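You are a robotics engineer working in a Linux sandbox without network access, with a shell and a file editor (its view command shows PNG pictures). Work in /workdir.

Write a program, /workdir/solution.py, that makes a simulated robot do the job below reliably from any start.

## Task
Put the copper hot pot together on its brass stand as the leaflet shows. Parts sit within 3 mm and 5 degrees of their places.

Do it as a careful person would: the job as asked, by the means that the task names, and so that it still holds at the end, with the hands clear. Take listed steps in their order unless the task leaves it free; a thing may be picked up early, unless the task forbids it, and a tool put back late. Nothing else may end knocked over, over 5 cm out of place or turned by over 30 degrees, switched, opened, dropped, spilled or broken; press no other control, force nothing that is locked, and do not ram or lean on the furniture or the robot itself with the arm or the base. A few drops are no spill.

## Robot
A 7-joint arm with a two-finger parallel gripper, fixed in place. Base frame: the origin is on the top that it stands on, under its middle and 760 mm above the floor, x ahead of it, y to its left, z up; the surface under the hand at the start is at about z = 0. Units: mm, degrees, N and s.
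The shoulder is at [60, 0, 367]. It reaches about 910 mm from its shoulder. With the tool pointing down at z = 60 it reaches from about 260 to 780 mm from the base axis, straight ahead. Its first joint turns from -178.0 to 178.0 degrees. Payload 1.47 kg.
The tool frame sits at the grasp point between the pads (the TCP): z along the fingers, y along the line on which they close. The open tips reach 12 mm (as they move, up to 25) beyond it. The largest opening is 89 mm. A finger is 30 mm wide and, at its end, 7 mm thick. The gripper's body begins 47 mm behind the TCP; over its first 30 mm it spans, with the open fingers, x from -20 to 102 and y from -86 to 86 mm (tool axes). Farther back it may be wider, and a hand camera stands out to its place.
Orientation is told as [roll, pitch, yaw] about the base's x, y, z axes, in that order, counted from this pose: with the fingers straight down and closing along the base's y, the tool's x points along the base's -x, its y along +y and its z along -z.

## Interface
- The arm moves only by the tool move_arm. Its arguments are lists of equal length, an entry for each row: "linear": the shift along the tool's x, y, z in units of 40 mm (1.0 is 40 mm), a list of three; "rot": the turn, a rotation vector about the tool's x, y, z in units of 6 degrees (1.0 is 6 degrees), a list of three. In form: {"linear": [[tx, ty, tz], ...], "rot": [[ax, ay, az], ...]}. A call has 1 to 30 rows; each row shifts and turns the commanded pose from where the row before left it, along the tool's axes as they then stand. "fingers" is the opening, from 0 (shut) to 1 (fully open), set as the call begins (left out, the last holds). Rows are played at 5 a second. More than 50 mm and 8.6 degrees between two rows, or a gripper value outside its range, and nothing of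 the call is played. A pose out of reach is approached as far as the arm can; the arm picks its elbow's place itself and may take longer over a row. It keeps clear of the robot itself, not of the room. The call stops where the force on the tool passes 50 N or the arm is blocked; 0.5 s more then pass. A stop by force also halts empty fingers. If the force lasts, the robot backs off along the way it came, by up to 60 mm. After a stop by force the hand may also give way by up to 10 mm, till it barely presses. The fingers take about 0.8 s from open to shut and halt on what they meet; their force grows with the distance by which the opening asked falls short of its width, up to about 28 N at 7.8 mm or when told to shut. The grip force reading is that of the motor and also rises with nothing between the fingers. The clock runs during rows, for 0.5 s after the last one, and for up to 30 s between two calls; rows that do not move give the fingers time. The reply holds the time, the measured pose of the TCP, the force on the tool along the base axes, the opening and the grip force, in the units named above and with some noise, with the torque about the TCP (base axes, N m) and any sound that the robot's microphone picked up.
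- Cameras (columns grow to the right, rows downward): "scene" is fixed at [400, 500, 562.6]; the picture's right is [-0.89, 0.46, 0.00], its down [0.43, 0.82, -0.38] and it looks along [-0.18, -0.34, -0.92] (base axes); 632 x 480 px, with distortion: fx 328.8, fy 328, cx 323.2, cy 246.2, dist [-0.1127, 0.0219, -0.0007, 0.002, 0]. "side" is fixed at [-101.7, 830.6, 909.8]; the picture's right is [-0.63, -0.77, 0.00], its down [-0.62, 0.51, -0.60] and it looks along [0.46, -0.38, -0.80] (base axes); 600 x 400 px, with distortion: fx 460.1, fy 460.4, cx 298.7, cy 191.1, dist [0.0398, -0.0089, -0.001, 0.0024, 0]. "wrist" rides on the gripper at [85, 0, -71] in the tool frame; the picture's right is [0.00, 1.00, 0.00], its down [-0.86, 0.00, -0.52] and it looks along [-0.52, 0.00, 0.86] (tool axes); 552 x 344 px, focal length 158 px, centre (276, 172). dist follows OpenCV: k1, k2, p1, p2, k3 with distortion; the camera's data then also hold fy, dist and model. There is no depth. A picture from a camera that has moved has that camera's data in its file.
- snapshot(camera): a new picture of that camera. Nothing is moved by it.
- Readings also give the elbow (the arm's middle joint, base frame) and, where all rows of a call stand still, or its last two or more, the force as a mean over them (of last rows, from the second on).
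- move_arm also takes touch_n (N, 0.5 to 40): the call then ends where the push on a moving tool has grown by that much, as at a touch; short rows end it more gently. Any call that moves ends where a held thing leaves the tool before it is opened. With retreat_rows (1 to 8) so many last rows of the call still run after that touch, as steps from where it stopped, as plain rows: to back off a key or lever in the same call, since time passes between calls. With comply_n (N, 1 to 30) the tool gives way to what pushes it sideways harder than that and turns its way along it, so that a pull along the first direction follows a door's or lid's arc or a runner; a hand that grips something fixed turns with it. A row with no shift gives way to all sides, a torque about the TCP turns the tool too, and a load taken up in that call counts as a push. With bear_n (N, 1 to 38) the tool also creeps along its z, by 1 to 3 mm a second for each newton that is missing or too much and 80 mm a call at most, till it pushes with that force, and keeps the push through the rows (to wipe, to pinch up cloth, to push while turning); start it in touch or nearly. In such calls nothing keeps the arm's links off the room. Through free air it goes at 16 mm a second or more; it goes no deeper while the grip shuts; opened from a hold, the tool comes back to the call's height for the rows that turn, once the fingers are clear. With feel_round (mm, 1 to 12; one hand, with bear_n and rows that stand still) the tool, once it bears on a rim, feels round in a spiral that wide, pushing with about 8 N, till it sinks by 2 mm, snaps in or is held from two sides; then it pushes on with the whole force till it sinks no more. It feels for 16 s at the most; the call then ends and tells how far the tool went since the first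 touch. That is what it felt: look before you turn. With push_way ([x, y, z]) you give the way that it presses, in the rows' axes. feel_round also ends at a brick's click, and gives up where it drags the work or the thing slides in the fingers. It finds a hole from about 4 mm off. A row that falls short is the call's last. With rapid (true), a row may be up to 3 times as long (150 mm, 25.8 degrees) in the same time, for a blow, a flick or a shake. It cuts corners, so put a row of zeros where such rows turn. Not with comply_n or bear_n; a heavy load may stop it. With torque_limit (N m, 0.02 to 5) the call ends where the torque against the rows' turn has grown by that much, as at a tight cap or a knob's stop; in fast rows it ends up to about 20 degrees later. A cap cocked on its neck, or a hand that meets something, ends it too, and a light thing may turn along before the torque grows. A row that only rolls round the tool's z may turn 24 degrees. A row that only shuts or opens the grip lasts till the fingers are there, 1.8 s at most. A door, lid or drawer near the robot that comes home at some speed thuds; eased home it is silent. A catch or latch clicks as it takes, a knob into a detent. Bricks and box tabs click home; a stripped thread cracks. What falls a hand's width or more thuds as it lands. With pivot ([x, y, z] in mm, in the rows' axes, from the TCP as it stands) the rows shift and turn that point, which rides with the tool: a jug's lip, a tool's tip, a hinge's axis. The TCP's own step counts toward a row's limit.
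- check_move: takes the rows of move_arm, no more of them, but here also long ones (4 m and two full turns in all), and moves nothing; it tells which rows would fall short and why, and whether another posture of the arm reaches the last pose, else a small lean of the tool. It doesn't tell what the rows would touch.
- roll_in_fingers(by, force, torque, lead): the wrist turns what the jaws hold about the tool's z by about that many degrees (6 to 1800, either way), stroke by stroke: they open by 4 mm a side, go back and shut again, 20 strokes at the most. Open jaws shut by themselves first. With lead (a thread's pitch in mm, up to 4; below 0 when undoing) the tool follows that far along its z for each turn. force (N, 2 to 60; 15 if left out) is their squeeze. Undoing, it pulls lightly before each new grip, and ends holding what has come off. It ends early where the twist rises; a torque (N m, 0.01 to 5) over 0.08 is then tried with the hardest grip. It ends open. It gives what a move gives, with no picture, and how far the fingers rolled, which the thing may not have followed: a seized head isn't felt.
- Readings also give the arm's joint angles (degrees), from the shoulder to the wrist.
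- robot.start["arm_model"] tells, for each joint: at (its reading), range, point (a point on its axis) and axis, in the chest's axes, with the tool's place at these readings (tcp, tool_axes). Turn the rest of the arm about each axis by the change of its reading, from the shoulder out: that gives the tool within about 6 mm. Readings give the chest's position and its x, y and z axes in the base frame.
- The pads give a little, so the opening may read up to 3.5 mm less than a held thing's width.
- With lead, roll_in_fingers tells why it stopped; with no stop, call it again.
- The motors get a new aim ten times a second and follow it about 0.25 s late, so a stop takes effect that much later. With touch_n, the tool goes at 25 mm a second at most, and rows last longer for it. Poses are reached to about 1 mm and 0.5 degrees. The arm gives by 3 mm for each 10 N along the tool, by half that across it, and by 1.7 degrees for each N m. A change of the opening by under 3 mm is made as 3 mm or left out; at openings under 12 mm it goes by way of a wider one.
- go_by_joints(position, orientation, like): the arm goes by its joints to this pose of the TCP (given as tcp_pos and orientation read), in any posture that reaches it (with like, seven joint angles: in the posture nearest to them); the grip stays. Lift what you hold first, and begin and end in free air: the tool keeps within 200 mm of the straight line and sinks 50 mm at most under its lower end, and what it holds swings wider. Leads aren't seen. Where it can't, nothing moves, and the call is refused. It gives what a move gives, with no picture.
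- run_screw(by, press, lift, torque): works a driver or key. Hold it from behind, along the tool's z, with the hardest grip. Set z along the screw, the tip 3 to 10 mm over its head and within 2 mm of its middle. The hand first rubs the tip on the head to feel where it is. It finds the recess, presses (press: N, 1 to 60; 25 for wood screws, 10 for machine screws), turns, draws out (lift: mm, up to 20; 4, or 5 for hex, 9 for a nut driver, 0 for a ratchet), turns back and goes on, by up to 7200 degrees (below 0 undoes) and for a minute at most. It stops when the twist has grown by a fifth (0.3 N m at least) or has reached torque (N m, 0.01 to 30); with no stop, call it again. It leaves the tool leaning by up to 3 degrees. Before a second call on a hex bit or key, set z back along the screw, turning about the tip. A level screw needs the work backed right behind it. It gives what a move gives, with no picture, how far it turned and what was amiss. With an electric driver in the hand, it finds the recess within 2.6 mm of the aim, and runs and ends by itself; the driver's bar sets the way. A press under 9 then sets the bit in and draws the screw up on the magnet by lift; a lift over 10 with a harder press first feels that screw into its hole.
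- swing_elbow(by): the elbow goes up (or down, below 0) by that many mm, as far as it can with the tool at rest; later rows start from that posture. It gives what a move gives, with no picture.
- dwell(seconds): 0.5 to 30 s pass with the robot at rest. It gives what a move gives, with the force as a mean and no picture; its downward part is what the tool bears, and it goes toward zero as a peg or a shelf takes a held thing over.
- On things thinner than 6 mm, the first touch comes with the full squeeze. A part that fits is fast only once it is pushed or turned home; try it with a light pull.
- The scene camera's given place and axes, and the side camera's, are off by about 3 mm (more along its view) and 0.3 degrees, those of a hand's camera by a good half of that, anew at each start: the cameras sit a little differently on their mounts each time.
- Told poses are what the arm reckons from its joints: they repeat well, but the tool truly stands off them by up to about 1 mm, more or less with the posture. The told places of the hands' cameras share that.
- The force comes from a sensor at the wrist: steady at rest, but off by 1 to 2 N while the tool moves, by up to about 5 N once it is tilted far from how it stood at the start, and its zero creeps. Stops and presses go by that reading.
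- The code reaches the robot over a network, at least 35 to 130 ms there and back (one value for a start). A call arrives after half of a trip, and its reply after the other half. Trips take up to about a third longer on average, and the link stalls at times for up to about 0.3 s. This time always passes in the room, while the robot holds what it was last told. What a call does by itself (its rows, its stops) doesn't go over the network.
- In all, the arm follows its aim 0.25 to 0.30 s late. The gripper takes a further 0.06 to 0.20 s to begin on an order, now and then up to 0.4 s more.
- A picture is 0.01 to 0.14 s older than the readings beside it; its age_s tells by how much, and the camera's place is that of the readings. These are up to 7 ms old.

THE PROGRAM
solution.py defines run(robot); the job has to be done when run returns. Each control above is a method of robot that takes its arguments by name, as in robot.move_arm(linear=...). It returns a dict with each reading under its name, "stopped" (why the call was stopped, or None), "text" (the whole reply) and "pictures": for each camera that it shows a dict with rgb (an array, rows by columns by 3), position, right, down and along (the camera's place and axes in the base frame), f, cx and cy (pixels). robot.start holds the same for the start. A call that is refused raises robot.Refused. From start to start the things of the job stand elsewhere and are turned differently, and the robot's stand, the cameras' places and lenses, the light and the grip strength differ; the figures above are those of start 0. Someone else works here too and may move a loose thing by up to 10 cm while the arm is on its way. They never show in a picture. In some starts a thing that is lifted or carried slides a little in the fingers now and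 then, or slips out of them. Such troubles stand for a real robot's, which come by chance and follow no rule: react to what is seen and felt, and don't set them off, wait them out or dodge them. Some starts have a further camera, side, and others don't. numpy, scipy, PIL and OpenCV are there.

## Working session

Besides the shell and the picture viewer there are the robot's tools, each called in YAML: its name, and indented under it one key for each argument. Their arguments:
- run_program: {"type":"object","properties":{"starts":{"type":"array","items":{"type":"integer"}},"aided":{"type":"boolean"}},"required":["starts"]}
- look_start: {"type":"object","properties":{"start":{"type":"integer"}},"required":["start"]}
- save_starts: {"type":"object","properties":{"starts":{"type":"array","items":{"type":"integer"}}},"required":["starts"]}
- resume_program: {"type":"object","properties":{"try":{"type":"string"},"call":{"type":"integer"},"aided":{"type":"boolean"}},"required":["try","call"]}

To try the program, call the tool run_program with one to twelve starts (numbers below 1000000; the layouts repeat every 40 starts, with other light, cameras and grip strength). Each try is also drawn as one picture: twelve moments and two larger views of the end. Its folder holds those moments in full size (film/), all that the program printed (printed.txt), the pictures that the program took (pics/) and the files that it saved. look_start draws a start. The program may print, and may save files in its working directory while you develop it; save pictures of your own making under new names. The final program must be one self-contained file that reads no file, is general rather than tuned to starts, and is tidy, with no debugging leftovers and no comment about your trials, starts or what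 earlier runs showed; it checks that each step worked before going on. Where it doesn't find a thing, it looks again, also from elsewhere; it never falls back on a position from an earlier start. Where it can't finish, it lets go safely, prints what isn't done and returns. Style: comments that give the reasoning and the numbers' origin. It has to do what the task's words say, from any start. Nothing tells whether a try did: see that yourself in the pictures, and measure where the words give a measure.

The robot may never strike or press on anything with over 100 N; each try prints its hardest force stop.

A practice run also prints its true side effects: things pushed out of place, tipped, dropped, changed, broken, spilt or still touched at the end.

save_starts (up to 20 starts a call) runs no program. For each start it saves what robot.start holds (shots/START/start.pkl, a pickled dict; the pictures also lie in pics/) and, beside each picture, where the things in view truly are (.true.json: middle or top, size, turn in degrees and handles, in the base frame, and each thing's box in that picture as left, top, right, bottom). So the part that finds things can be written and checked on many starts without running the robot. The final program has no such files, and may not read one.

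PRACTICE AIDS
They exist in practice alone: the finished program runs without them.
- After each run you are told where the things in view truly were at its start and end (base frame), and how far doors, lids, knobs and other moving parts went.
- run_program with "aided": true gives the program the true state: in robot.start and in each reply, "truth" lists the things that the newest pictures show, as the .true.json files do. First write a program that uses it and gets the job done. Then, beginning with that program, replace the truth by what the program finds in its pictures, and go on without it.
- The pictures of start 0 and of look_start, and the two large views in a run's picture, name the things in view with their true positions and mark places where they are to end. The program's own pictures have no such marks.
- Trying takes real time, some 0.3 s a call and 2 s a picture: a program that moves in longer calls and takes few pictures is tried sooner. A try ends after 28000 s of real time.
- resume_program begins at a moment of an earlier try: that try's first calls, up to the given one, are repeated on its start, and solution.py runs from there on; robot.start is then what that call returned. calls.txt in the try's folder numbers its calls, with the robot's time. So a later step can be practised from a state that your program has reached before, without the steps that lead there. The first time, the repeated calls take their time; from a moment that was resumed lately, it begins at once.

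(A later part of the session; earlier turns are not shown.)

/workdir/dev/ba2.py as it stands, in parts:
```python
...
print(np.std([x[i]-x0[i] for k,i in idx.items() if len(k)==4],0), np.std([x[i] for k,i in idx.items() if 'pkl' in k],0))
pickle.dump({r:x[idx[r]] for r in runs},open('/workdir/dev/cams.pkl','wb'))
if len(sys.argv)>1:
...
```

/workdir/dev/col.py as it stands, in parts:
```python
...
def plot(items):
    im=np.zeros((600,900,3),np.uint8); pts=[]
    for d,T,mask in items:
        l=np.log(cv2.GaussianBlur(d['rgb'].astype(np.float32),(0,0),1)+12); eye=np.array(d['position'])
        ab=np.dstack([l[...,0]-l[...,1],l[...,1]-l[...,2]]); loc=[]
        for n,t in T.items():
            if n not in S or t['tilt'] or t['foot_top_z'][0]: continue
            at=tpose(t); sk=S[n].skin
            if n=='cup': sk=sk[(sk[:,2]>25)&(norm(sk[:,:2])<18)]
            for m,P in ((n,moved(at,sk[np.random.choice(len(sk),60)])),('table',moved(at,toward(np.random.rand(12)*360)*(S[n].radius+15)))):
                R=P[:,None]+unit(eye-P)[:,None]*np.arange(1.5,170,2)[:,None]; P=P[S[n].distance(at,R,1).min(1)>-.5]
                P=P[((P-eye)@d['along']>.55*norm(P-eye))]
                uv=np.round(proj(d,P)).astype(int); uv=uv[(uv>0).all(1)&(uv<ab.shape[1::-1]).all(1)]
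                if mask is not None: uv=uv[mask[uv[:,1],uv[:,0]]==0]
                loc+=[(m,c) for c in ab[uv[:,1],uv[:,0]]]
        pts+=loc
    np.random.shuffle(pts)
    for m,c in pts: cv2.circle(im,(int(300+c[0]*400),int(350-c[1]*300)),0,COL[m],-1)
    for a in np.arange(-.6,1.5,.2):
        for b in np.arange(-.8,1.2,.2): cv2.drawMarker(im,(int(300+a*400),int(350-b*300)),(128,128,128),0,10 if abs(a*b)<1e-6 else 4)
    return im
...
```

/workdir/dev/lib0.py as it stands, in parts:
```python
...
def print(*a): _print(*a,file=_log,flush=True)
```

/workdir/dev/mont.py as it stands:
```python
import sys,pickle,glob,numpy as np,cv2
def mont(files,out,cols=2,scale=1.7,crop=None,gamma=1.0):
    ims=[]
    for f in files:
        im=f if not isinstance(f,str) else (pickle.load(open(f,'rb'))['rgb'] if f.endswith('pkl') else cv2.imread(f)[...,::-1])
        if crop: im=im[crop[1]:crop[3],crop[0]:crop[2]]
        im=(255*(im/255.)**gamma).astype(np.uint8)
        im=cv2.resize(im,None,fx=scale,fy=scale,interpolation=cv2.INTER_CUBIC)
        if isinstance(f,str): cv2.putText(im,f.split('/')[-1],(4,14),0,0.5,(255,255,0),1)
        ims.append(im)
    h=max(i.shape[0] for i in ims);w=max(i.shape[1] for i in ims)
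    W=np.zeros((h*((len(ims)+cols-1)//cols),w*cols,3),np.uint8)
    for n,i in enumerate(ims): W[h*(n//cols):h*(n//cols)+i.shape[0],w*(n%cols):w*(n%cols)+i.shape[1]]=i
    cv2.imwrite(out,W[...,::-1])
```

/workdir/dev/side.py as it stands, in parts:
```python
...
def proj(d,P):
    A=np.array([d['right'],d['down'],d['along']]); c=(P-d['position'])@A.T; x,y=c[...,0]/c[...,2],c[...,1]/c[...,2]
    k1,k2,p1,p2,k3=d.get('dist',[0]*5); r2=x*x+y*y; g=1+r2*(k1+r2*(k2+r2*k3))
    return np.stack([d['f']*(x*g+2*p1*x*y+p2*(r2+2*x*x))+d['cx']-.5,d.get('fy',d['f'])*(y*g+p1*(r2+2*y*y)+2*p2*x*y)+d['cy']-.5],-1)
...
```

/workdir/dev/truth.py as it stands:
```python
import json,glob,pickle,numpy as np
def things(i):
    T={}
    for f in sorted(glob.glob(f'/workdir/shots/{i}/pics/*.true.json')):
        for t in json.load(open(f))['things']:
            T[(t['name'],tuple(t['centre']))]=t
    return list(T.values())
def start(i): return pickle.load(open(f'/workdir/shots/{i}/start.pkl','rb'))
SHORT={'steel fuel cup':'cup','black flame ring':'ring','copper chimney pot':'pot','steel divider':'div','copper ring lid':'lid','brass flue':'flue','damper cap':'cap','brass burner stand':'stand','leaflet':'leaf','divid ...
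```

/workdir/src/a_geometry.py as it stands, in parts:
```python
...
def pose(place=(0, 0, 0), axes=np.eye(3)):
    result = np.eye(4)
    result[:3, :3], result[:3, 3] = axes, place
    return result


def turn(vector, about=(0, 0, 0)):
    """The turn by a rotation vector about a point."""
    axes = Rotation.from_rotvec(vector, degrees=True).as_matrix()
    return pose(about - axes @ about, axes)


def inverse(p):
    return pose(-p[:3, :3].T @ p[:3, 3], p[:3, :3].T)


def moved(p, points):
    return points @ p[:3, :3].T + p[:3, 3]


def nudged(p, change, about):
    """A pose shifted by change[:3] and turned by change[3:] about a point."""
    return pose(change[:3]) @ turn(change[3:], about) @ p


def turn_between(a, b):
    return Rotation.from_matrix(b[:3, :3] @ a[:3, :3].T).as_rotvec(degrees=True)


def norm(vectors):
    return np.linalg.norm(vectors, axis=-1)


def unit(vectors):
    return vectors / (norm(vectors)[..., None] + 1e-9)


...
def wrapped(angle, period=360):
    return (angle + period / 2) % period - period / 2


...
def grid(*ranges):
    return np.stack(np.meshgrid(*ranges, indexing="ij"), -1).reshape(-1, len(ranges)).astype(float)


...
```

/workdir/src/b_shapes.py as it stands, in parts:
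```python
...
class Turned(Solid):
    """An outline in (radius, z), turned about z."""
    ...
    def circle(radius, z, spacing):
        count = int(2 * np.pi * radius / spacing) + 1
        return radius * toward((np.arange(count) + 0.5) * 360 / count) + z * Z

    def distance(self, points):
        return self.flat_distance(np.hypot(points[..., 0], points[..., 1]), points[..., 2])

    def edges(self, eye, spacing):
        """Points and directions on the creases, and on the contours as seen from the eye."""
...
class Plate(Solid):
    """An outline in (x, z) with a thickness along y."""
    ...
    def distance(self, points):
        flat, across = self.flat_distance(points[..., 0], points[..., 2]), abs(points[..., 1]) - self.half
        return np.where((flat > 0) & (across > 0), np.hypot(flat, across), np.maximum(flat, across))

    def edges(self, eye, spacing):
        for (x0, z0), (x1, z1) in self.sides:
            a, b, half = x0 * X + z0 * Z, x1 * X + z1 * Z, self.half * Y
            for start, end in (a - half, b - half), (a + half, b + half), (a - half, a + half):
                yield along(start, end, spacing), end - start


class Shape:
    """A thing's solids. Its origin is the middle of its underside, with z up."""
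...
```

View /tmp/m.png

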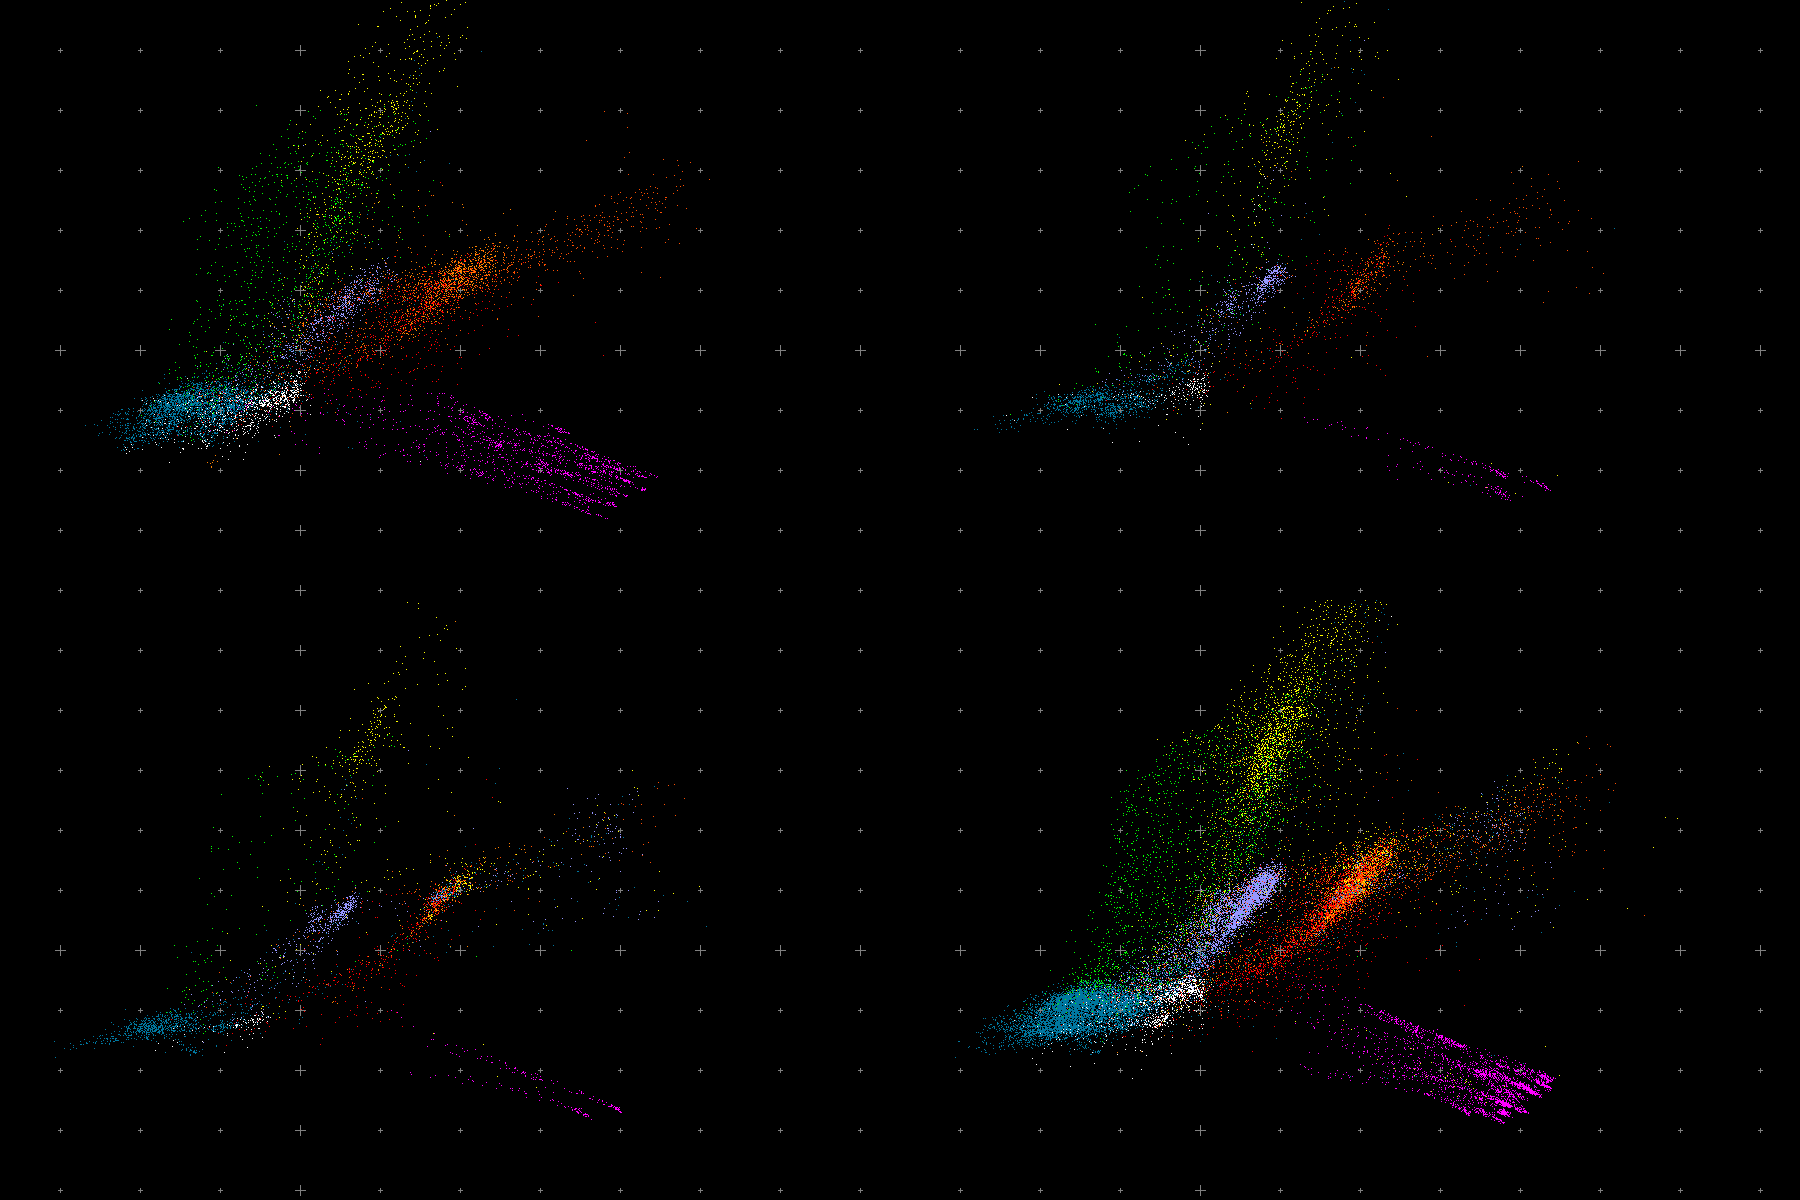

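View /tmp/m2.png

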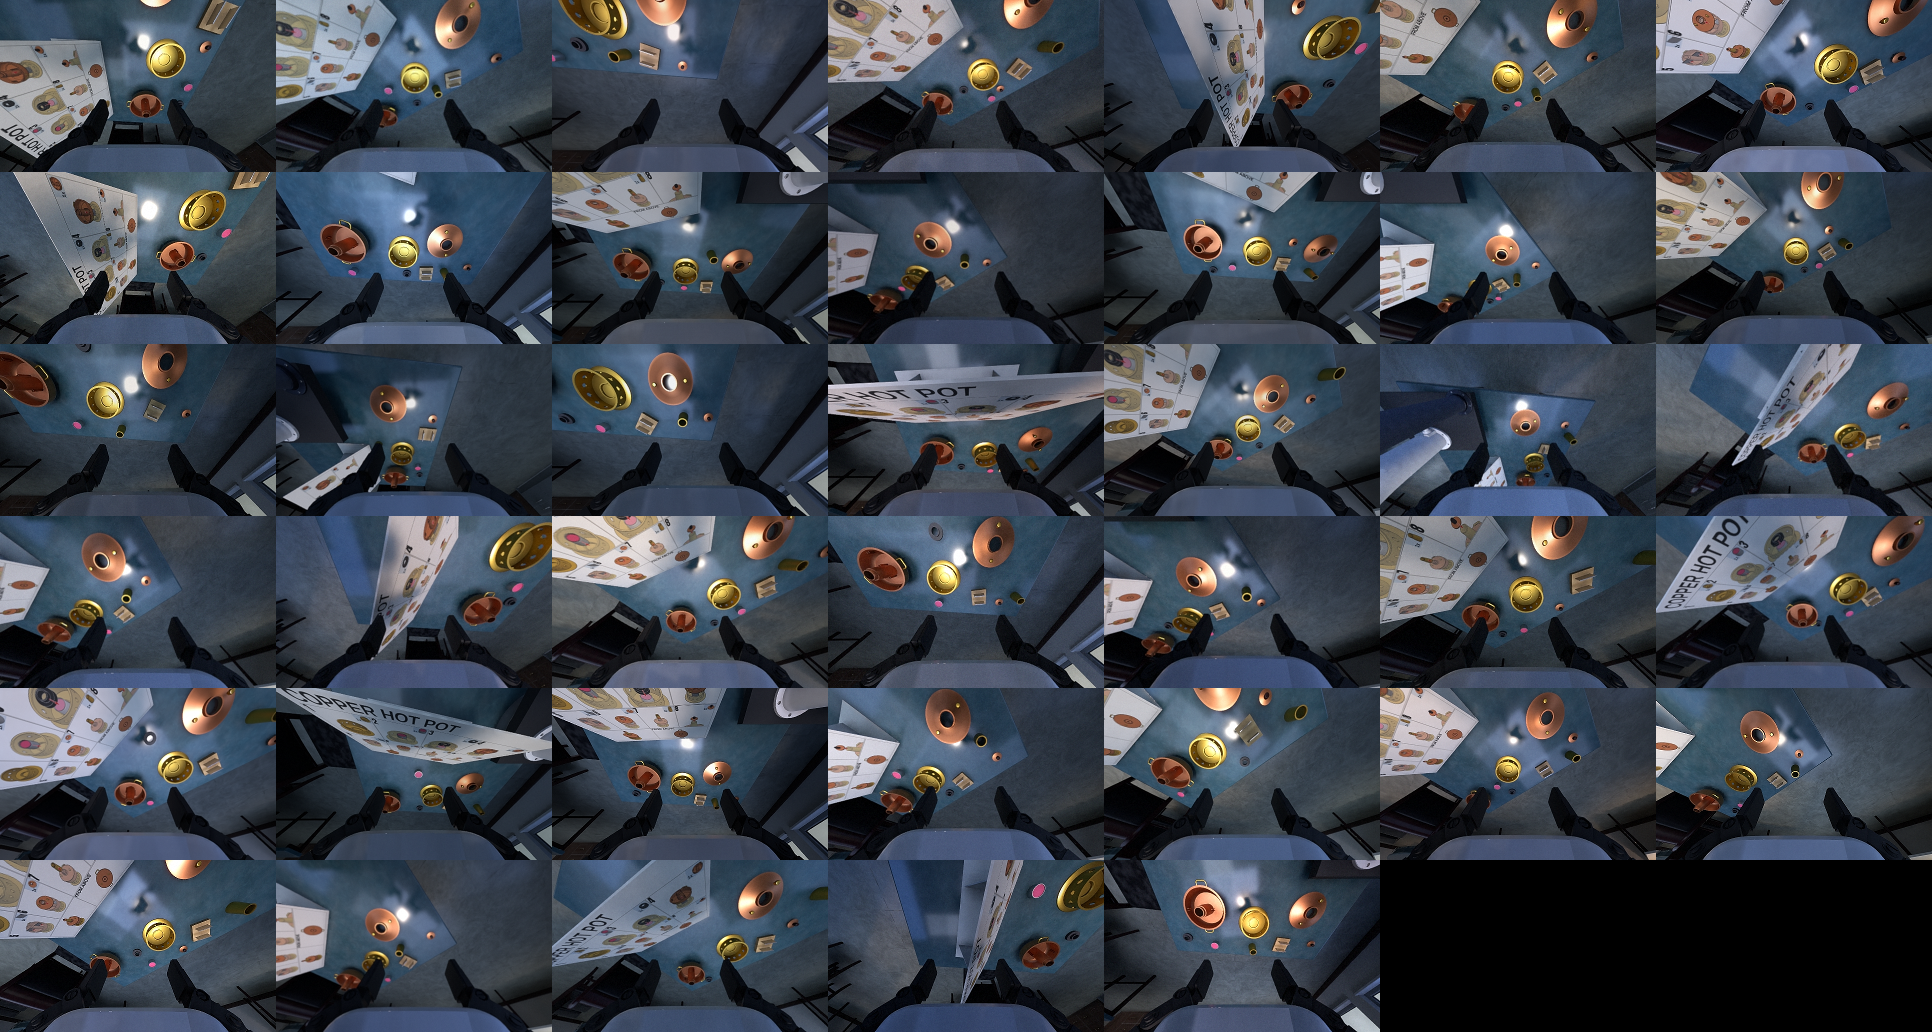

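```bash
cd /workdir; cat > src/c_things.py <<'E'
def box(colour, x0, x1, y0, y1, z0, z1):
    return Plate(colour, [(x0, z0), (x1, z0), (x1, z1), (x0, z1)], y1 - y0, pose(Y * (y0 + y1) / 2))


def twice(solid):
    """A solid and its twin half a turn round."""
    twin = copy.copy(solid)
    twin.at = turn(180 * Z) @ solid.at
    return solid, twin


# The kit's dimensions, measured in close pictures of it and with the fingers.
DULL = None
DIVIDER = Shape(Plate("steel", [(-26, 0), (14, 0), (26, 16.5), (26, 41), (-26, 41)], 3))
SHAPES = {
    "stand": Shape(Turned("brass", [
        (0, 0), (77.5, 0, DULL), (77.5, 3), (60.5, 8), (61, 54, DULL), (64, 54, DULL), (64, 58), (58.3, 58),
        (57.5, 8), (26, 8, DULL), (26, 15, DULL), (24, 15), (23, 8, DULL), (0, 8)])),
    "cup": Shape(
        Turned("steel", [(0, 0), (20, 0, DULL), (22, 1.5), (21.6, 30), (20.6, 26, DULL), (0, 26)]),
        Turned("pink", [(0, 26), (20.6, 26, DULL), (20.6, 28), (0, 28)])),
    "ring": Shape(Turned("black", [
        (23, 0), (26, 0), (26, 10.6), (15, 11), (15, 20), (11.5, 20), (11.5, 8), (23, 8, DULL)])),
    "pot": Shape(
        Turned("copper", [
            (53, 0, DULL), (56, 0), (56, 8, DULL), (67, 8, DULL), (79, 26, DULL), (80, 56, DULL), (84.4, 60),
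            (77.5, 60), (76.5, 28, DULL), (66, 11.5), (23, 12), (21.3, 100), (17.5, 100, DULL),
            (17.5, 112, DULL), (15, 112), (20, 8, DULL), (53, 8, DULL)]),
        *twice(Plate("brass", [
            (15, 80), (20, 80), (20, 97), (14, 103), (-14, 103), (-20, 97), (-20, 80), (-15, 80), (-15, 94),
            (-11, 98), (11, 98), (15, 94)], 2, pose(48 * Z) @ turn(90 * X)))),
    "first divider": DIVIDER,
    "second divider": DIVIDER,
    "lid": Shape(
        Turned("copper", [
            (72, 0, DULL), (75, 0), (76, 6, DULL), (82.2, 7.8), (26.8, 23.4), (27, 37), (23, 37),
            (23, 21, DULL), (72, 6, DULL)]),
        *twice(Turned("brass", [
            (0, 15), (3.5, 15, DULL), (3.5, 24, DULL), (7, 25, DULL), (7, 32), (0, 33)], pose(55 * X)))),
    "flue": Shape(Turned("brass", [(19.7, 0), (23, 0), (19, 66), (15.2, 66)])),
    "cap": Shape(
        Turned("copper", [(0, 0), (13, 0), (13.5, 8, DULL), (21, 8, DULL), (21, 10.5), (7.2, 15.3), (0, 15.3)]),
        Turned("black", [(0, 14), (7.5, 14, DULL), (7.5, 28.5), (0, 30)])),
    "rack": Shape(box("wood", -37.5, 37.5, -45, 45, 0, 18)),
    "leaflet": Shape(Plate("paper", [(-96, 0), (-92, 0), (96, 262), (92, 265)], 420, turn(90 * Z))),
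    "pedestal": Shape(box("black", -150, 145, -140, 235, 0, 100)),  # the plate that the arm stands on
}

# ------------------------------------------------------------ hand and arm

OPEN = 89


def tip(gap):
    """How far the finger tips reach beyond the TCP: they swing on links 55 mm long."""
    return np.sqrt(55 ** 2 - (gap / 2 - 9) ** 2) - 29.7


def hand_blocks(gap):
    """The hand as blocks, each spanned between two sections (x0, x1, y0, y1, z) in the tool's axes."""
    y, z = gap / 2, tip(gap)
    finger = [
        [(-16, 16, y, y + 7, z), (-16, 16, y, y + 7, z - 9)],
        [(-16, 16, y, y + 13, z - 9), (-16, 16, y, y + 14, z - 41)],
        [(-15, 15, y + 3, y + 19, z - 41), (-15, 15, y + 3, y + 22, z - 50)],
        [(-15, 15, y + 3, y + 19, z - 50), (-15, 15, 12, 36, -76)],
        [(-9, 9, y + 8, y + 22, z - 45), (-9, 9, y + 20, y + 48, z - 75)],
        [(-9, 9, y + 20, y + 48, z - 75), (-9, 9, 30, 0.6 * y + 58, -95)]]
    body = [
        [(-20, 20, -40, 40, -47), (-33, 33, -52, 52, -80)],
        [(-55, 33, -52, 52, -80), (-55, 37, -52, 52, -150)],
        [(-40, 40, -50, 50, -150), (-40, 40, -50, 50, -210)],
        [(74, 112, -15, 15, -66), (74, 112, -15, 15, -108)],  # the camera
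        [(74, 112, -10, 10, -108), (30, 60, -10, 10, -135)]]  # its strut
    return finger + [[(a, b, -d, -c, e) for a, b, c, d, e in block] for block in finger], body


@functools.cache
def hand_points(gap):
    """Points all over the hand; close together on the fingers, which come nearest to things."""
    points = []
    for blocks, spacing in zip(hand_blocks(gap), (6, 14)):
        for first, last in np.array(blocks):
            for x0, x1, y0, y1, z in np.linspace(first, last, int(abs(last[4] - first[4]) / spacing) + 2):
                xs, ys = (np.linspace(a, b, int((b - a) / spacing) + 2) for a, b in ((x0, x1), (y0, y1)))
                points += [grid(xs, [y0, y1], [z]), grid([x0, x1], ys[1:-1], [z])]
    return np.concatenate(points)


E
sed -i '1i import copy\nimport functools\n' src/a_geometry.py
cat > dev/hm.py <<'E'
import sys,pickle,glob,time; sys.path.insert(0,'/workdir/dev')
t=time.time()
for f in 'a_geometry b_shapes c_things'.split(): exec(open(f'/workdir/src/{f}.py').read())
print(time.time()-t,len(hand_points(50)),{k:len(s.skin) for k,s in SHAPES.items()})
from side import proj
from mont import mont
ims=[]
for f in sorted(glob.glob('runs/012_start9/v_00[012]*'))+glob.glob('runs/009_start9/v_036*')+[glob.glob(f'runs/010_start24/v_0{k}*')[0] for k in (31,35,36,37,71)]:
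    d=pickle.load(open(f,'rb')); T=pose(d['tcp'],d['R']); im=(255*(d['rgb']/255)**.55).astype(np.uint8)
    a,b=hand_blocks(d['gap'])
    for k in a+(b if 'dist' in d else []):
        P=np.array([(x,y,z) for a,b,c,e,z in k for x in (a,b) for y in (c,e)])
        cv2.polylines(im,[cv2.convexHull(np.round(proj(d,moved(T,P))).astype(np.int32))],1,(255,0,0))
    ims.append(im)
mont(ims,'/tmp/m.png',3,1.05)
E
python dev/hm.py
```

```text
0.6899881362915039 1974 {'stand': 5570, 'cup': 809, 'ring': 624, 'pot': 7939, 'first divider': 338, 'second divider': 338, 'lid': 3664, 'flue': 1104, 'cap': 370, 'rack': 1296, 'leaflet': 4731, 'pedestal': 22650}
```

View /tmp/m.png

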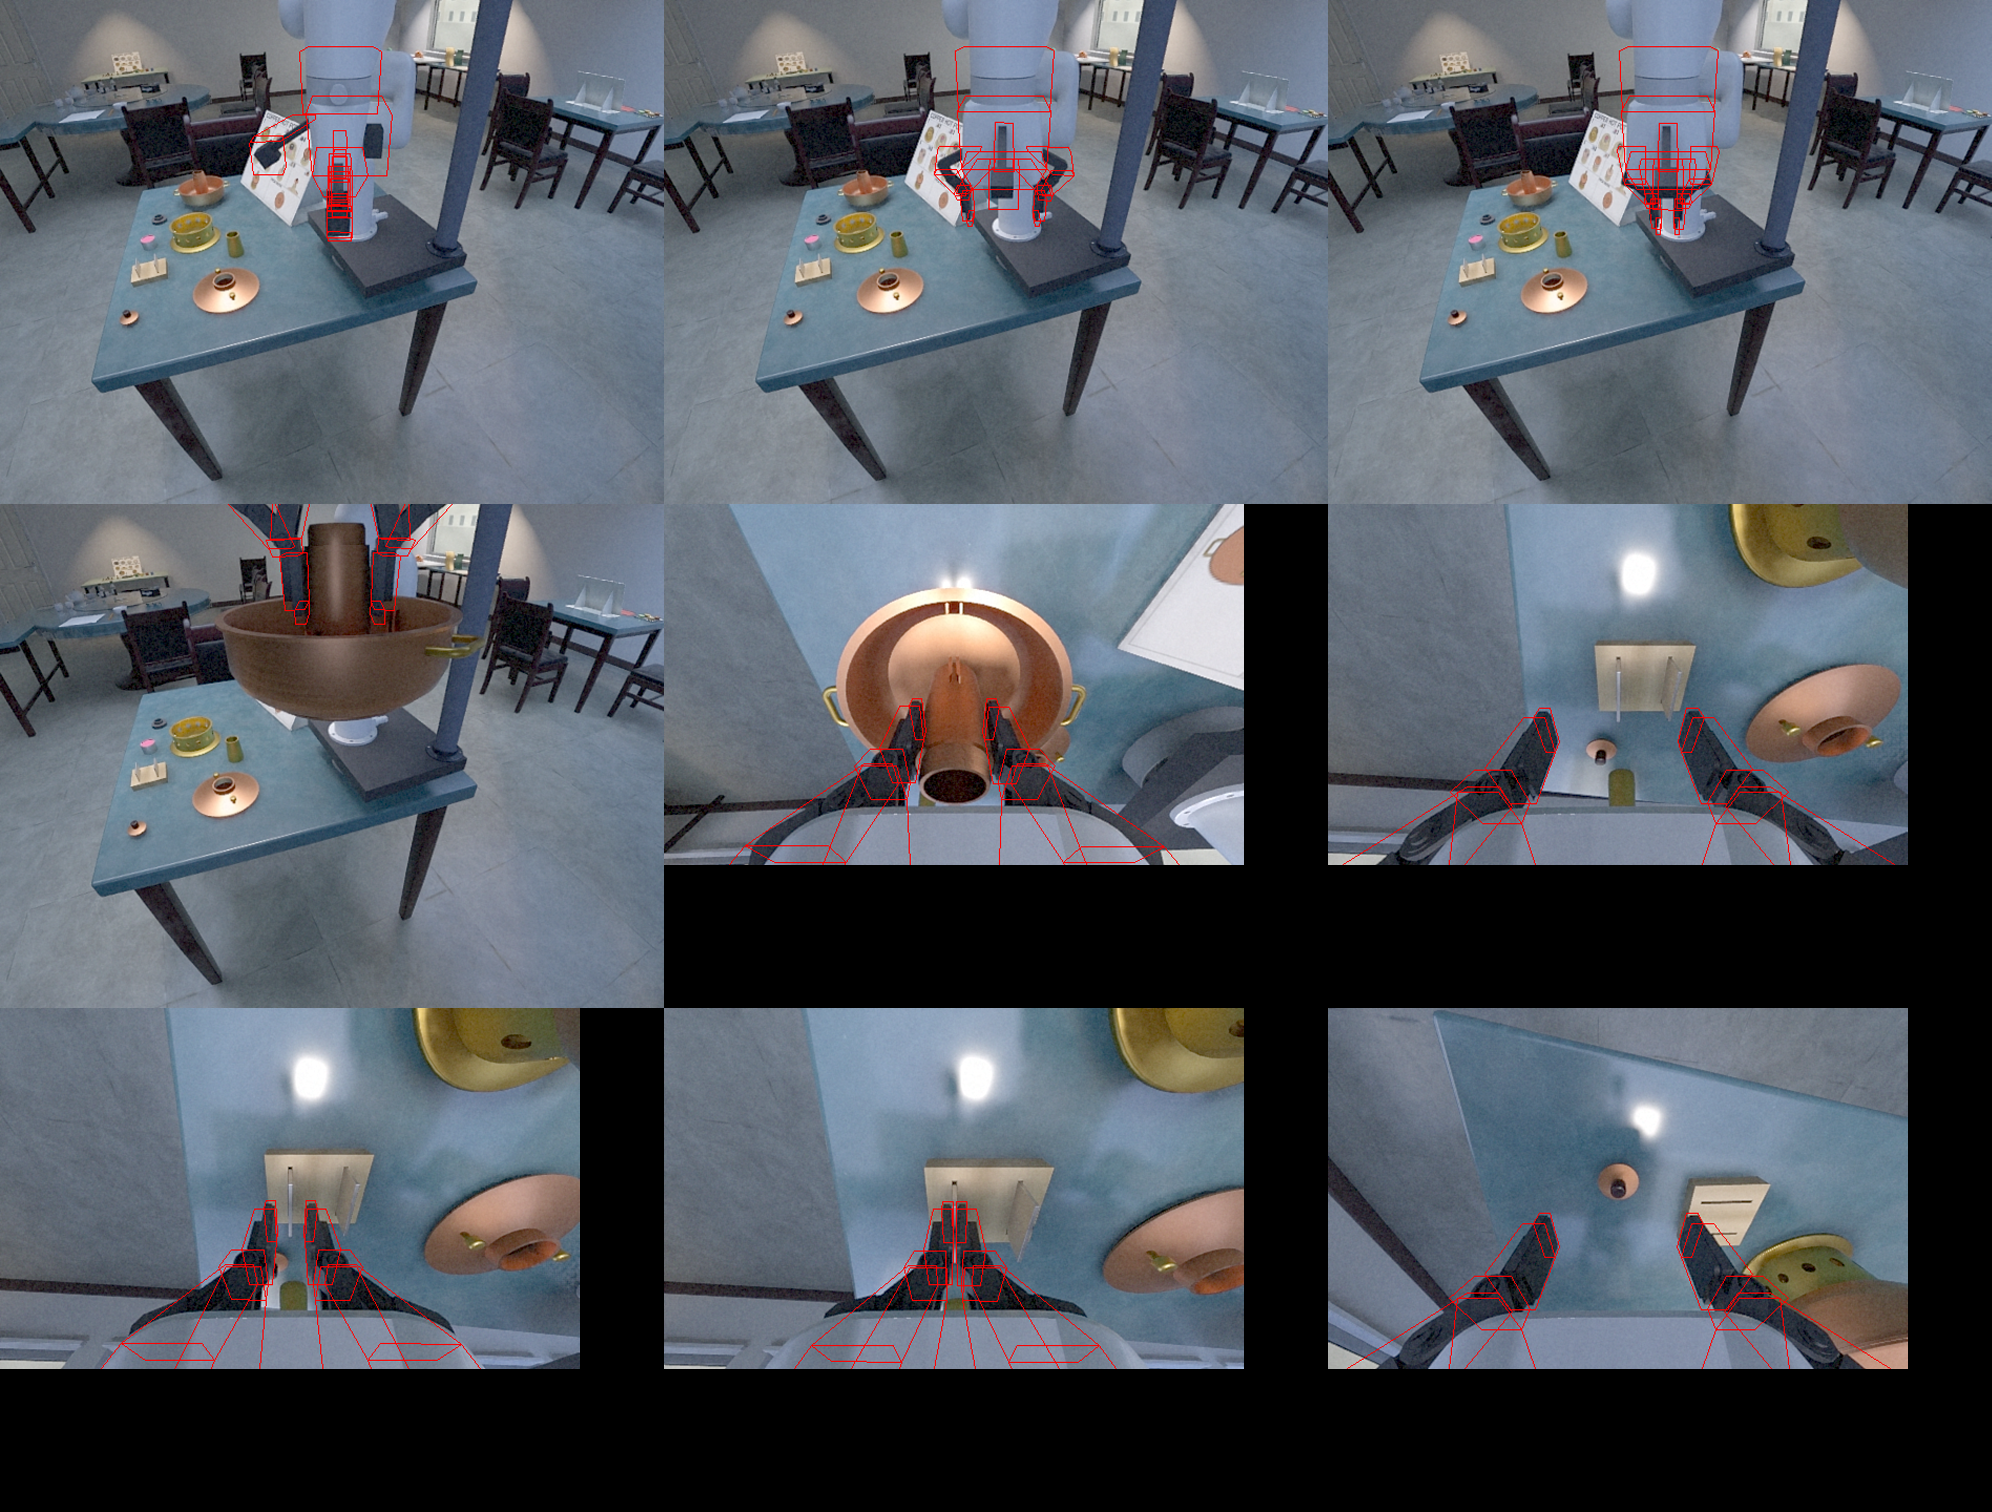

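```bash
cd /workdir; python - <<'E'
s=open('src/c_things.py').read()
s=s.replace("""(-9, 9, y + 20, y + 48, z - 75)],
        [(-9, 9, y + 20, y + 48, z - 75), (-9, 9, 30, 0.6 * y + 58, -95)]]""","""(-9, 9, y + 20, 0.8 * y + 51, z - 69)],
        [(-9, 9, y + 20, 0.8 * y + 51, z - 69), (-9, 9, 30, 0.7 * y + 55, -90)]]""")
open('src/c_things.py','w').write(s)
E
cat > src/d_vision.py <<'E'
# ------------------------------------------------------------------ seeing
# A thing is found by its colour, and then placed exactly by laying the edges of its shape
# on those of the picture. `others` is always a list of (shape, pose) that may hide it.

COLOURS = ["brass", "copper", "pink", "wood", "black", "paper", "steel"]


def ramp(value, zero, one):
    return np.clip((value - zero) / (one - zero), 0, 1)


def likeness(rgb):
    """How much each pixel looks like each of the COLOURS, by ratios that shade doesn't change."""
    red, green, blue = cv2.split(np.log(cv2.GaussianBlur(rgb, (0, 0), 1) + 12))
    a, b = red - green, green - blue
    # Black iron has nearly the table's hue, so it is told by being darker and less green than its surroundings.
    a_round, red_round = (cv2.resize(ndimage.median_filter(c[::6, ::6], 15), c.shape[::-1]) for c in (a, red))
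    grey = ramp(a, -0.25, -0.15) * ramp(a, 0.15, 0.08) * ramp(b, 0.1, 0.03)
    return np.dstack([
        ramp(b - a, 0.1, 0.25) * ramp(b, -0.1, 0.05),
        ramp(a - b, 0, 0.08) * ramp(a, 0.03, 0.18) * ramp(b, -0.15, -0.03),
        ramp(a, 0.05, 0.2) * ramp(b, -0.05, -0.15),
        ramp(abs(b - a - 0.06), 0.2, 0.1) * ramp(b, -0.05, 0.03) * ramp(a, 0.3, 0.23),
        ramp(a - a_round, 0.03, 0.12) * ramp(b, 0.05, -0.03) * ramp(a, 0.2, 0.1) * ramp(red - red_round, 0.4, 0.1),
        grey * ramp(green - np.median(green), 0.2, 0.5),
        np.ones_like(a)])


class View:
    """A picture of the hand's camera, made ready for matching."""

    def __init__(self, picture, tool, gap, mount):
        self.told = pose(picture["position"], np.transpose([picture[k] for k in ("right", "down", "along")]))
        self.focal, self.centre = picture["f"], np.array([picture["cx"], picture["cy"]]) - 0.5
        self.remount(mount)
        rgb = np.asarray(picture["rgb"], np.float32)
        self.colours = likeness(rgb)
        opposed = np.float32([[0.33, 0.34, 0.33], [0.7, 0, -0.7], [0.5, -1, 0.5]])
        self.image = np.log(cv2.GaussianBlur(rgb, (0, 0), 0.6) + 40) @ opposed.T
        # Each pixel's edge direction as a doubled angle: of length 1 on a clear edge and 0 in the grain.
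        down, right = np.gradient(self.image, axis=(0, 1))
        xx, xy, yy = (cv2.GaussianBlur(p.sum(2), (0, 0), 0.8) for p in (right * right, right * down, down * down))
        self.slant = np.dstack([xx - yy, 2 * xy]) / (xx + yy + 3 * np.median(xx + yy))[..., None]
        hidden = np.ones(rgb.shape[:2], np.uint8)
        hidden[1:int(self.centre[1] + 0.72 * self.focal), 1:-1] = 0  # lower down, there is only the gripper's body
        for block in hand_blocks(gap)[0]:
            corners = np.array([(x, y, s[4]) for s in block for x in s[:2] for y in s[2:4]])
            cv2.fillConvexPoly(hidden, cv2.convexHull(self.project(moved(tool, corners)).round().astype(np.int32)), 1)
        self.open = cv2.dilate(hidden, np.ones((5, 5))) == 0

    def remount(self, mount):
        self.camera = self.told @ mount
        self.eye = self.camera[:3, 3]

    def project(self, points):
        seen = (points - self.eye) @ self.camera[:3, :3]
        return seen[..., :2] / np.maximum(seen[..., 2:], 1) * self.focal + self.centre

    def read(self, layer, points):
        pixels = np.clip(self.project(points) + 0.5, 0, np.array(layer.shape[1::-1]) - 1).astype(int)
        return layer[pixels[..., 1], pixels[..., 0]]

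    def sees(self, points, things):
        seen = self.read(self.open, points)
        for shape, at in things:
            ahead, middle = unit(self.eye - points), moved(at, shape.middle) - points
            close = seen & (norm(np.cross(ahead, middle)) < shape.bound)
            steps = np.arange(-shape.bound, shape.bound, 2) + (ahead * middle).sum(1)[close, None]
            rays = points[close, None] + ahead[close, None] * np.maximum(steps, 1.5)[..., None]
            seen[close] = shape.distance(at, rays, 1).min(1) > -0.5
        return seen

    def outline(self, shape, at, others):
        """The edge points that show, their normals in the picture, and their share of an open view."""
        size = norm(moved(at, shape.middle) - self.eye) / self.focal
        points, directions = shape.edges(at, self.eye, max(min(2 * size, 4), shape.bound / 20))
        own = self.sees(points, [(shape, at)])
        count = own.sum() + (~self.read(self.open, points)).sum() / 2
        own[own] = self.sees(points[own], others)
        points = points[own]
        normals = unit(self.project(points + 0.1 * directions[own]) - self.project(points))[:, ::-1] * (1, -1)
        return points, normals, len(points) / (count + 1)

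    def agreement(self, points, normals):
        """1 where the picture has an edge with this normal at each point, 0 for chance."""
        doubled = np.stack([normals[:, 0] ** 2 - normals[:, 1] ** 2, 2 * normals[:, 0] * normals[:, 1]], 1)
        return (self.read(self.slant, points) * doubled).sum((-1, -2)) / (len(normals) + 1)

    def nearest_edges(self, points, normals, reach):
        """For each point the best edge within reach along its normal, to a part of a pixel, and its weight."""
        pixels, steps = self.project(points), np.arange(-reach - 1, reach + 1.1, 0.25)
        lines = (pixels[:, None] + normals[:, None] * steps[:, None]).astype(np.float32)
        values = cv2.remap(self.image, lines, None, cv2.INTER_CUBIC, borderMode=cv2.BORDER_REPLICATE)
        slope, steps = norm(values[:, 4:] - values[:, :-4]), steps[3:-3]
        before, here, after = slope[:, :-2], slope[:, 1:-1], slope[:, 2:]
        merit = (here > before) * (here >= after) * here * np.exp(-(steps / reach) ** 2)
        best = np.arange(len(points)), merit.argmax(1)
        before, here, after = before[best], here[best], after[best]
        offset = steps[best[1]] + 0.125 * np.clip((before - after) / (before - 2 * here + after - 1e-9), -1, 1)
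        return pixels + normals * offset[:, None], (merit[best] > 0) * here ** 2 / (here ** 2 + 0.06 ** 2)


def quality(shape, at, views, others):
    """How well the pictures show this thing at this pose, from 0 to about 0.8."""
    total = weight = 0
    some = np.random.default_rng(0).integers(len(shape.skin), size=200)
    skin, colours = moved(at, shape.skin[some]), np.array([COLOURS.index(c) for c in shape.colours[some]])
    for view in views:
        points, normals, share = view.outline(shape, at, others)
        seen = view.sees(skin, [(shape, at)] + others)
        if share > 0.2 and seen.any():
            colour = view.read(view.colours, skin)[seen, colours[seen]].mean()
            total += share * view.agreement(points, normals) * ramp(colour, 0, 0.6)
            weight += share
    return total / max(weight, 0.5)


def align(sightings, unknowns, reaches):
    """Lays outlines on the pictures' edges.

    sightings(y) lists (view, shape, pose, others) for the unknowns y, which are counted in their
    own expected spread, so that what the pictures don't tell stays as it was.
    """
    y = np.zeros(unknowns)
    for reach in reaches:
        marks = []
        for index, (view, shape, at, others) in enumerate(sightings(y)):
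            points, normals, _ = view.outline(shape, at, others)
            if len(points):
                marks.append((index, moved(inverse(at), points), normals, *view.nearest_edges(points, normals, reach)))
        if not marks:
            break

        def misfit(y):
            now = sightings(y)
            return np.concatenate([((now[i][0].project(moved(now[i][2], own)) - found) * normals).sum(1)
                                   for i, own, normals, found, _ in marks])

        errors = misfit(y)
        slopes = np.array([(misfit(y + 0.01 * step) - errors) / 0.01 for step in np.eye(unknowns)])
        change = np.zeros(unknowns)
        for trust in np.geomspace(reach, reach / 4, 5):  # far-off edges count for less and less
            weights = np.concatenate([m[4] for m in marks]) / (1 + ((errors + change @ slopes) / trust) ** 2)
            change = -np.linalg.solve(slopes * weights @ slopes.T + np.eye(unknowns), slopes @ (weights * errors) + y)
        y = y + change
    return y


def fit(shape, at, views, others, slack, axes=np.eye(3)):
    """The pose near `at` that suits the pictures best; slack is how far it may shift and turn, in these axes."""
    spread = np.kron(np.eye(2), axes) * slack
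    for scale in 1, 0.3:
        trials = np.random.default_rng(0).uniform(-1, 1, (500, 6)) * np.linspace(0, 1, 500)[:, None] ** 0.2
        trials = scale * trials @ spread.T
        middle, merit = moved(at, shape.middle), np.zeros(len(trials))
        turns = Rotation.from_rotvec(-trials[:, 3:], degrees=True).as_matrix()
        for view in views:
            points, normals, share = view.outline(shape, at, others)
            every = len(points) // 120 + 1
            merit += share * view.agreement((points[::every] - middle) @ turns + middle + trials[:, None, :3], normals[::every])
        at = nudged(at, trials[merit.argmax()], middle)

    def placed(y):
        return nudged(at, spread @ y, moved(at, shape.middle))

    return placed(align(lambda y: [(view, shape, placed(y), others) for view in views], 6, (3, 2, 1.5)))


def face(shape, at, views, others):
    """Turns the pot or the lid about its axis till its brass handles or knobs lie on brass."""
    brass = shape.skin[shape.colours == "brass"]
    choices = [at @ turn(angle * Z) for angle in range(-90, 90, 2)]
    points = np.array([moved(choice, brass) for choice in choices])
    return choices[sum(view.read(view.colours[..., 0], points).sum(1) for view in views).argmax()]


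E
cat > dev/lib.py <<'E'
import sys,pickle,glob,time,os; sys.path.insert(0,'/workdir/dev'); os.chdir('/workdir')
for f in sorted(glob.glob('/workdir/src/*.py')): exec(compile(open(f).read(),f,'exec'))
from mont import mont
from truth import SHORT
np.set_printoptions(precision=2,suppress=True,linewidth=200)
CAMS=pickle.load(open('/workdir/dev/cams.pkl','rb'))
def tpose(t): return pose(np.array(t['centre'])-Z*t['size'][2]/2)@turn(Z*t['yaw'])
def truths(L):
    T={}
    for t in L or []:
        n={'div':'first divider','leaf':'leaflet'}.get(SHORT[t['name']],SHORT[t['name']])
        T['second divider' if n in T else n]=t
    return T
def load(f,cal=True):
    f=sorted(glob.glob(f+'*'))[0]; d=pickle.load(open(f,'rb')); c=CAMS.get(f.split('/')[-2],np.zeros(6))*cal
    v=View(d,pose(d['tcp'],d['R']),d['gap'],d.get('mount',pose(c[:3])@turn(c[3:6]))); v.d=d; v.rgb=d['rgb']; v.name=f[5:-4]; v.tool=pose(d['tcp'],d['R'])
    v.T=truths(d.get('truth')); v.P={n:tpose(t) for n,t in v.T.items() if t['tilt']<10}
    return v
def oth(v,n): return [(SHAPES[m],p) for m,p in v.P.items() if m!=n]
def draw(v,items,s=4,half=None,g=.7,text='',others=[]):
    im=cv2.resize((255*(v.rgb/255.)**g).astype(np.uint8),None,fx=s,fy=s,interpolation=cv2.INTER_CUBIC)
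    for n,at in items:
        for p in (v.project(v.outline(SHAPES[n],at,others)[0])+.5)*s-.5: cv2.circle(im,tuple(np.round(p).astype(int)),int(s>2),(0,255,0),-1)
    if half:
        c=v.project(moved(items[0][1],SHAPES[items[0][0]].middle)); c=np.clip(c,0,[551,343])*s; im=cv2.getRectSubPix(im,(int(2*half*s),)*2,tuple(np.round(c)+.5))
    cv2.putText(im,text,(4,14),0,.45,(255,255,0)); return im
E
cat > dev/t1.py <<'E'
from lib import *
rng=np.random.default_rng(1)
for r in (3,13,24,27):
    for f in sorted(glob.glob(f'runs/010_start{r}/v_*_pre.pkl')):
        v=load(f); n=f.split('_')[-2]; n='rack' if n=='divider' else n
        if n not in v.P: continue
        T=v.P[n]; at=nudged(T,np.r_[rng.uniform(-7,7,2),0,0,0,rng.uniform(-4,4)],T[:3,3]); t=time.time()
        at=fit(SHAPES[n],at,[v],oth(v,n),(10,10,0,0,0,6))
        if n in('pot','lid'): at=fit(SHAPES[n],face(SHAPES[n],at,[v],[]),[v],oth(v,n),(1,1,0,0,0,3))
        print(v.name,(at-T)[:2,3],wrapped(turn_between(T,at)[2],180).round(1),round(quality(SHAPES[n],at,[v],oth(v,n)),2),round(time.time()-t,2))
E
python dev/t1.py | sort -t_ -k4,4 -s
```

```text
010_start3/v_068_cap_pre [1.31 0.51] 1.3 0.84 0.04
010_start3/v_069_cap_pre [1.44 0.52] -2.1 0.84 0.04
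010_start13/v_069_cap_pre [-0.56 -0.77] -1.9 0.89 0.02
010_start13/v_070_cap_pre [-0.41 -0.66] 1.8 0.88 0.02
010_start24/v_070_cap_pre [0.88 0.31] -2.7 0.88 0.02
010_start24/v_071_cap_pre [0.8  0.09] -3.0 0.86 0.02
010_start27/v_070_cap_pre [-0.07  0.61] 2.4 0.9 0.02
010_start27/v_071_cap_pre [0.28 0.79] 1.2 0.87 0.02
010_start3/v_007_cup_pre [0.54 0.28] -0.8 0.77 0.02
010_start3/v_008_cup_pre [0.44 0.21] -1.9 0.71 0.02
010_start13/v_007_cup_pre [-0.02 -1.37] 2.8 0.83 0.02
010_start13/v_008_cup_pre [ 0.06 -1.56] 2.3 0.74 0.05
010_start24/v_007_cup_pre [0.21 0.32] 1.9 0.77 0.02
010_start24/v_008_cup_pre [0.07 0.25] -2.8 0.72 0.02
010_start27/v_007_cup_pre [0.46 1.48] 0.1 0.8 0.02
010_start27/v_008_cup_pre [0.45 1.19] -2.8 0.71 0.02
010_start3/v_033_divider_pre [0.76 0.82] 0.3 0.81 0.03
010_start3/v_034_divider_pre [0.57 0.61] 0.4 0.79 0.03
010_start3/v_042_divider_pre [0.58 0.03] -0.1 0.78 0.03
010_start3/v_043_divider_pre [0.29 0.47] -0.2 0.76 0.03
010_start13/v_034_divider_pre [ 0.27 -1.22] -0.1 0.83 0.03
010_start13/v_035_divider_pre [ 0.02 -1.32] 0.1 0.81 0.03
010_start13/v_043_divider_pre [-0.   -1.56] 0.2 0.83 0.03
010_start13/v_044_divider_pre [-0.32 -1.36] -0.0 0.85 0.03
010_start24/v_034_divider_pre [0.98 0.09] -0.2 0.81 0.03
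010_start24/v_035_divider_pre [0.54 0.27] -0.2 0.79 0.03
010_start24/v_043_divider_pre [ 0.92 -0.19] -0.3 0.82 0.02
010_start24/v_044_divider_pre [ 0.7  -0.04] -0.3 0.81 0.03
010_start27/v_034_divider_pre [1.12 1.19] -0.0 0.86 0.04
010_start27/v_035_divider_pre [0.5  1.07] -0.2 0.83 0.04
010_start27/v_043_divider_pre [0.76 1.48] 0.4 0.66 0.03
010_start27/v_044_divider_pre [10.19  9.6 ] -0.4 0.5 0.03
010_start3/v_059_flue_pre [0.98 0.22] -2.6 0.69 0.04
010_start3/v_060_flue_pre [0.17 0.33] 1.6 0.81 0.03
010_start13/v_061_flue_pre [-0.44 -1.75] 4.4 0.91 0.03
010_start13/v_062_flue_pre [-0.39 -1.44] -4.0 0.89 0.03
010_start24/v_061_flue_pre [ 0.99 -0.53] 4.6 0.91 0.03
010_start24/v_062_flue_pre [ 0.37 -0.03] 2.0 0.81 0.03
010_start27/v_061_flue_pre [0.76 0.16] -2.6 0.81 0.04
010_start27/v_062_flue_pre [-0.32 -0.01] -1.8 0.8 0.04
010_start3/v_051_lid_pre [1.23 0.09] 0.0 0.83 0.1
010_start3/v_052_lid_pre [ 1.14 -0.1 ] 0.1 0.8 0.15
010_start13/v_052_lid_pre [-0.61 -0.63] -0.3 0.85 0.11
010_start13/v_053_lid_pre [-0.24 -0.49] 0.2 0.86 0.1
010_start24/v_052_lid_pre [0.5  0.35] -1.5 0.88 0.1
010_start24/v_053_lid_pre [ 0.65 -0.07] 0.1 0.85 0.11
010_start27/v_052_lid_pre [0.64 0.41] -0.6 0.84 0.1
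010_start27/v_053_lid_pre [0.63 0.15] -0.1 0.81 0.1
010_start3/v_025_pot_pre [0.92 0.09] 0.4 0.78 0.51
010_start3/v_026_pot_pre [0.99 0.16] 0.7 0.78 0.25
010_start13/v_025_pot_pre [-0.72 -1.64] -0.6 0.82 0.28
010_start13/v_026_pot_pre [ 0.   -1.55] 0.0 0.84 0.24
010_start24/v_025_pot_pre [0.47 0.06] 0.6 0.82 0.45
010_start24/v_026_pot_pre [0.63 0.15] -0.4 0.81 0.28
010_start27/v_025_pot_pre [0.02 1.42] -0.1 0.8 0.27
010_start27/v_026_pot_pre [0.07 1.38] 0.2 0.83 0.32
010_start3/v_016_ring_pre [ 0.83 -0.3 ] -0.5 0.63 0.03
010_start3/v_017_ring_pre [0.45 0.28] -0.6 0.58 0.03
010_start13/v_016_ring_pre [-0.46 -0.46] 4.9 0.71 0.04
010_start13/v_017_ring_pre [-0.69 -0.35] -1.5 0.72 0.03
010_start24/v_016_ring_pre [-0.54  0.49] 3.2 0.69 0.03
010_start24/v_017_ring_pre [-0.08  0.52] -3.6 0.7 0.03
010_start27/v_016_ring_pre [0.25 0.88] -1.0 0.68 0.03
010_start27/v_017_ring_pre [0.12 1.26] 1.8 0.74 0.03
```

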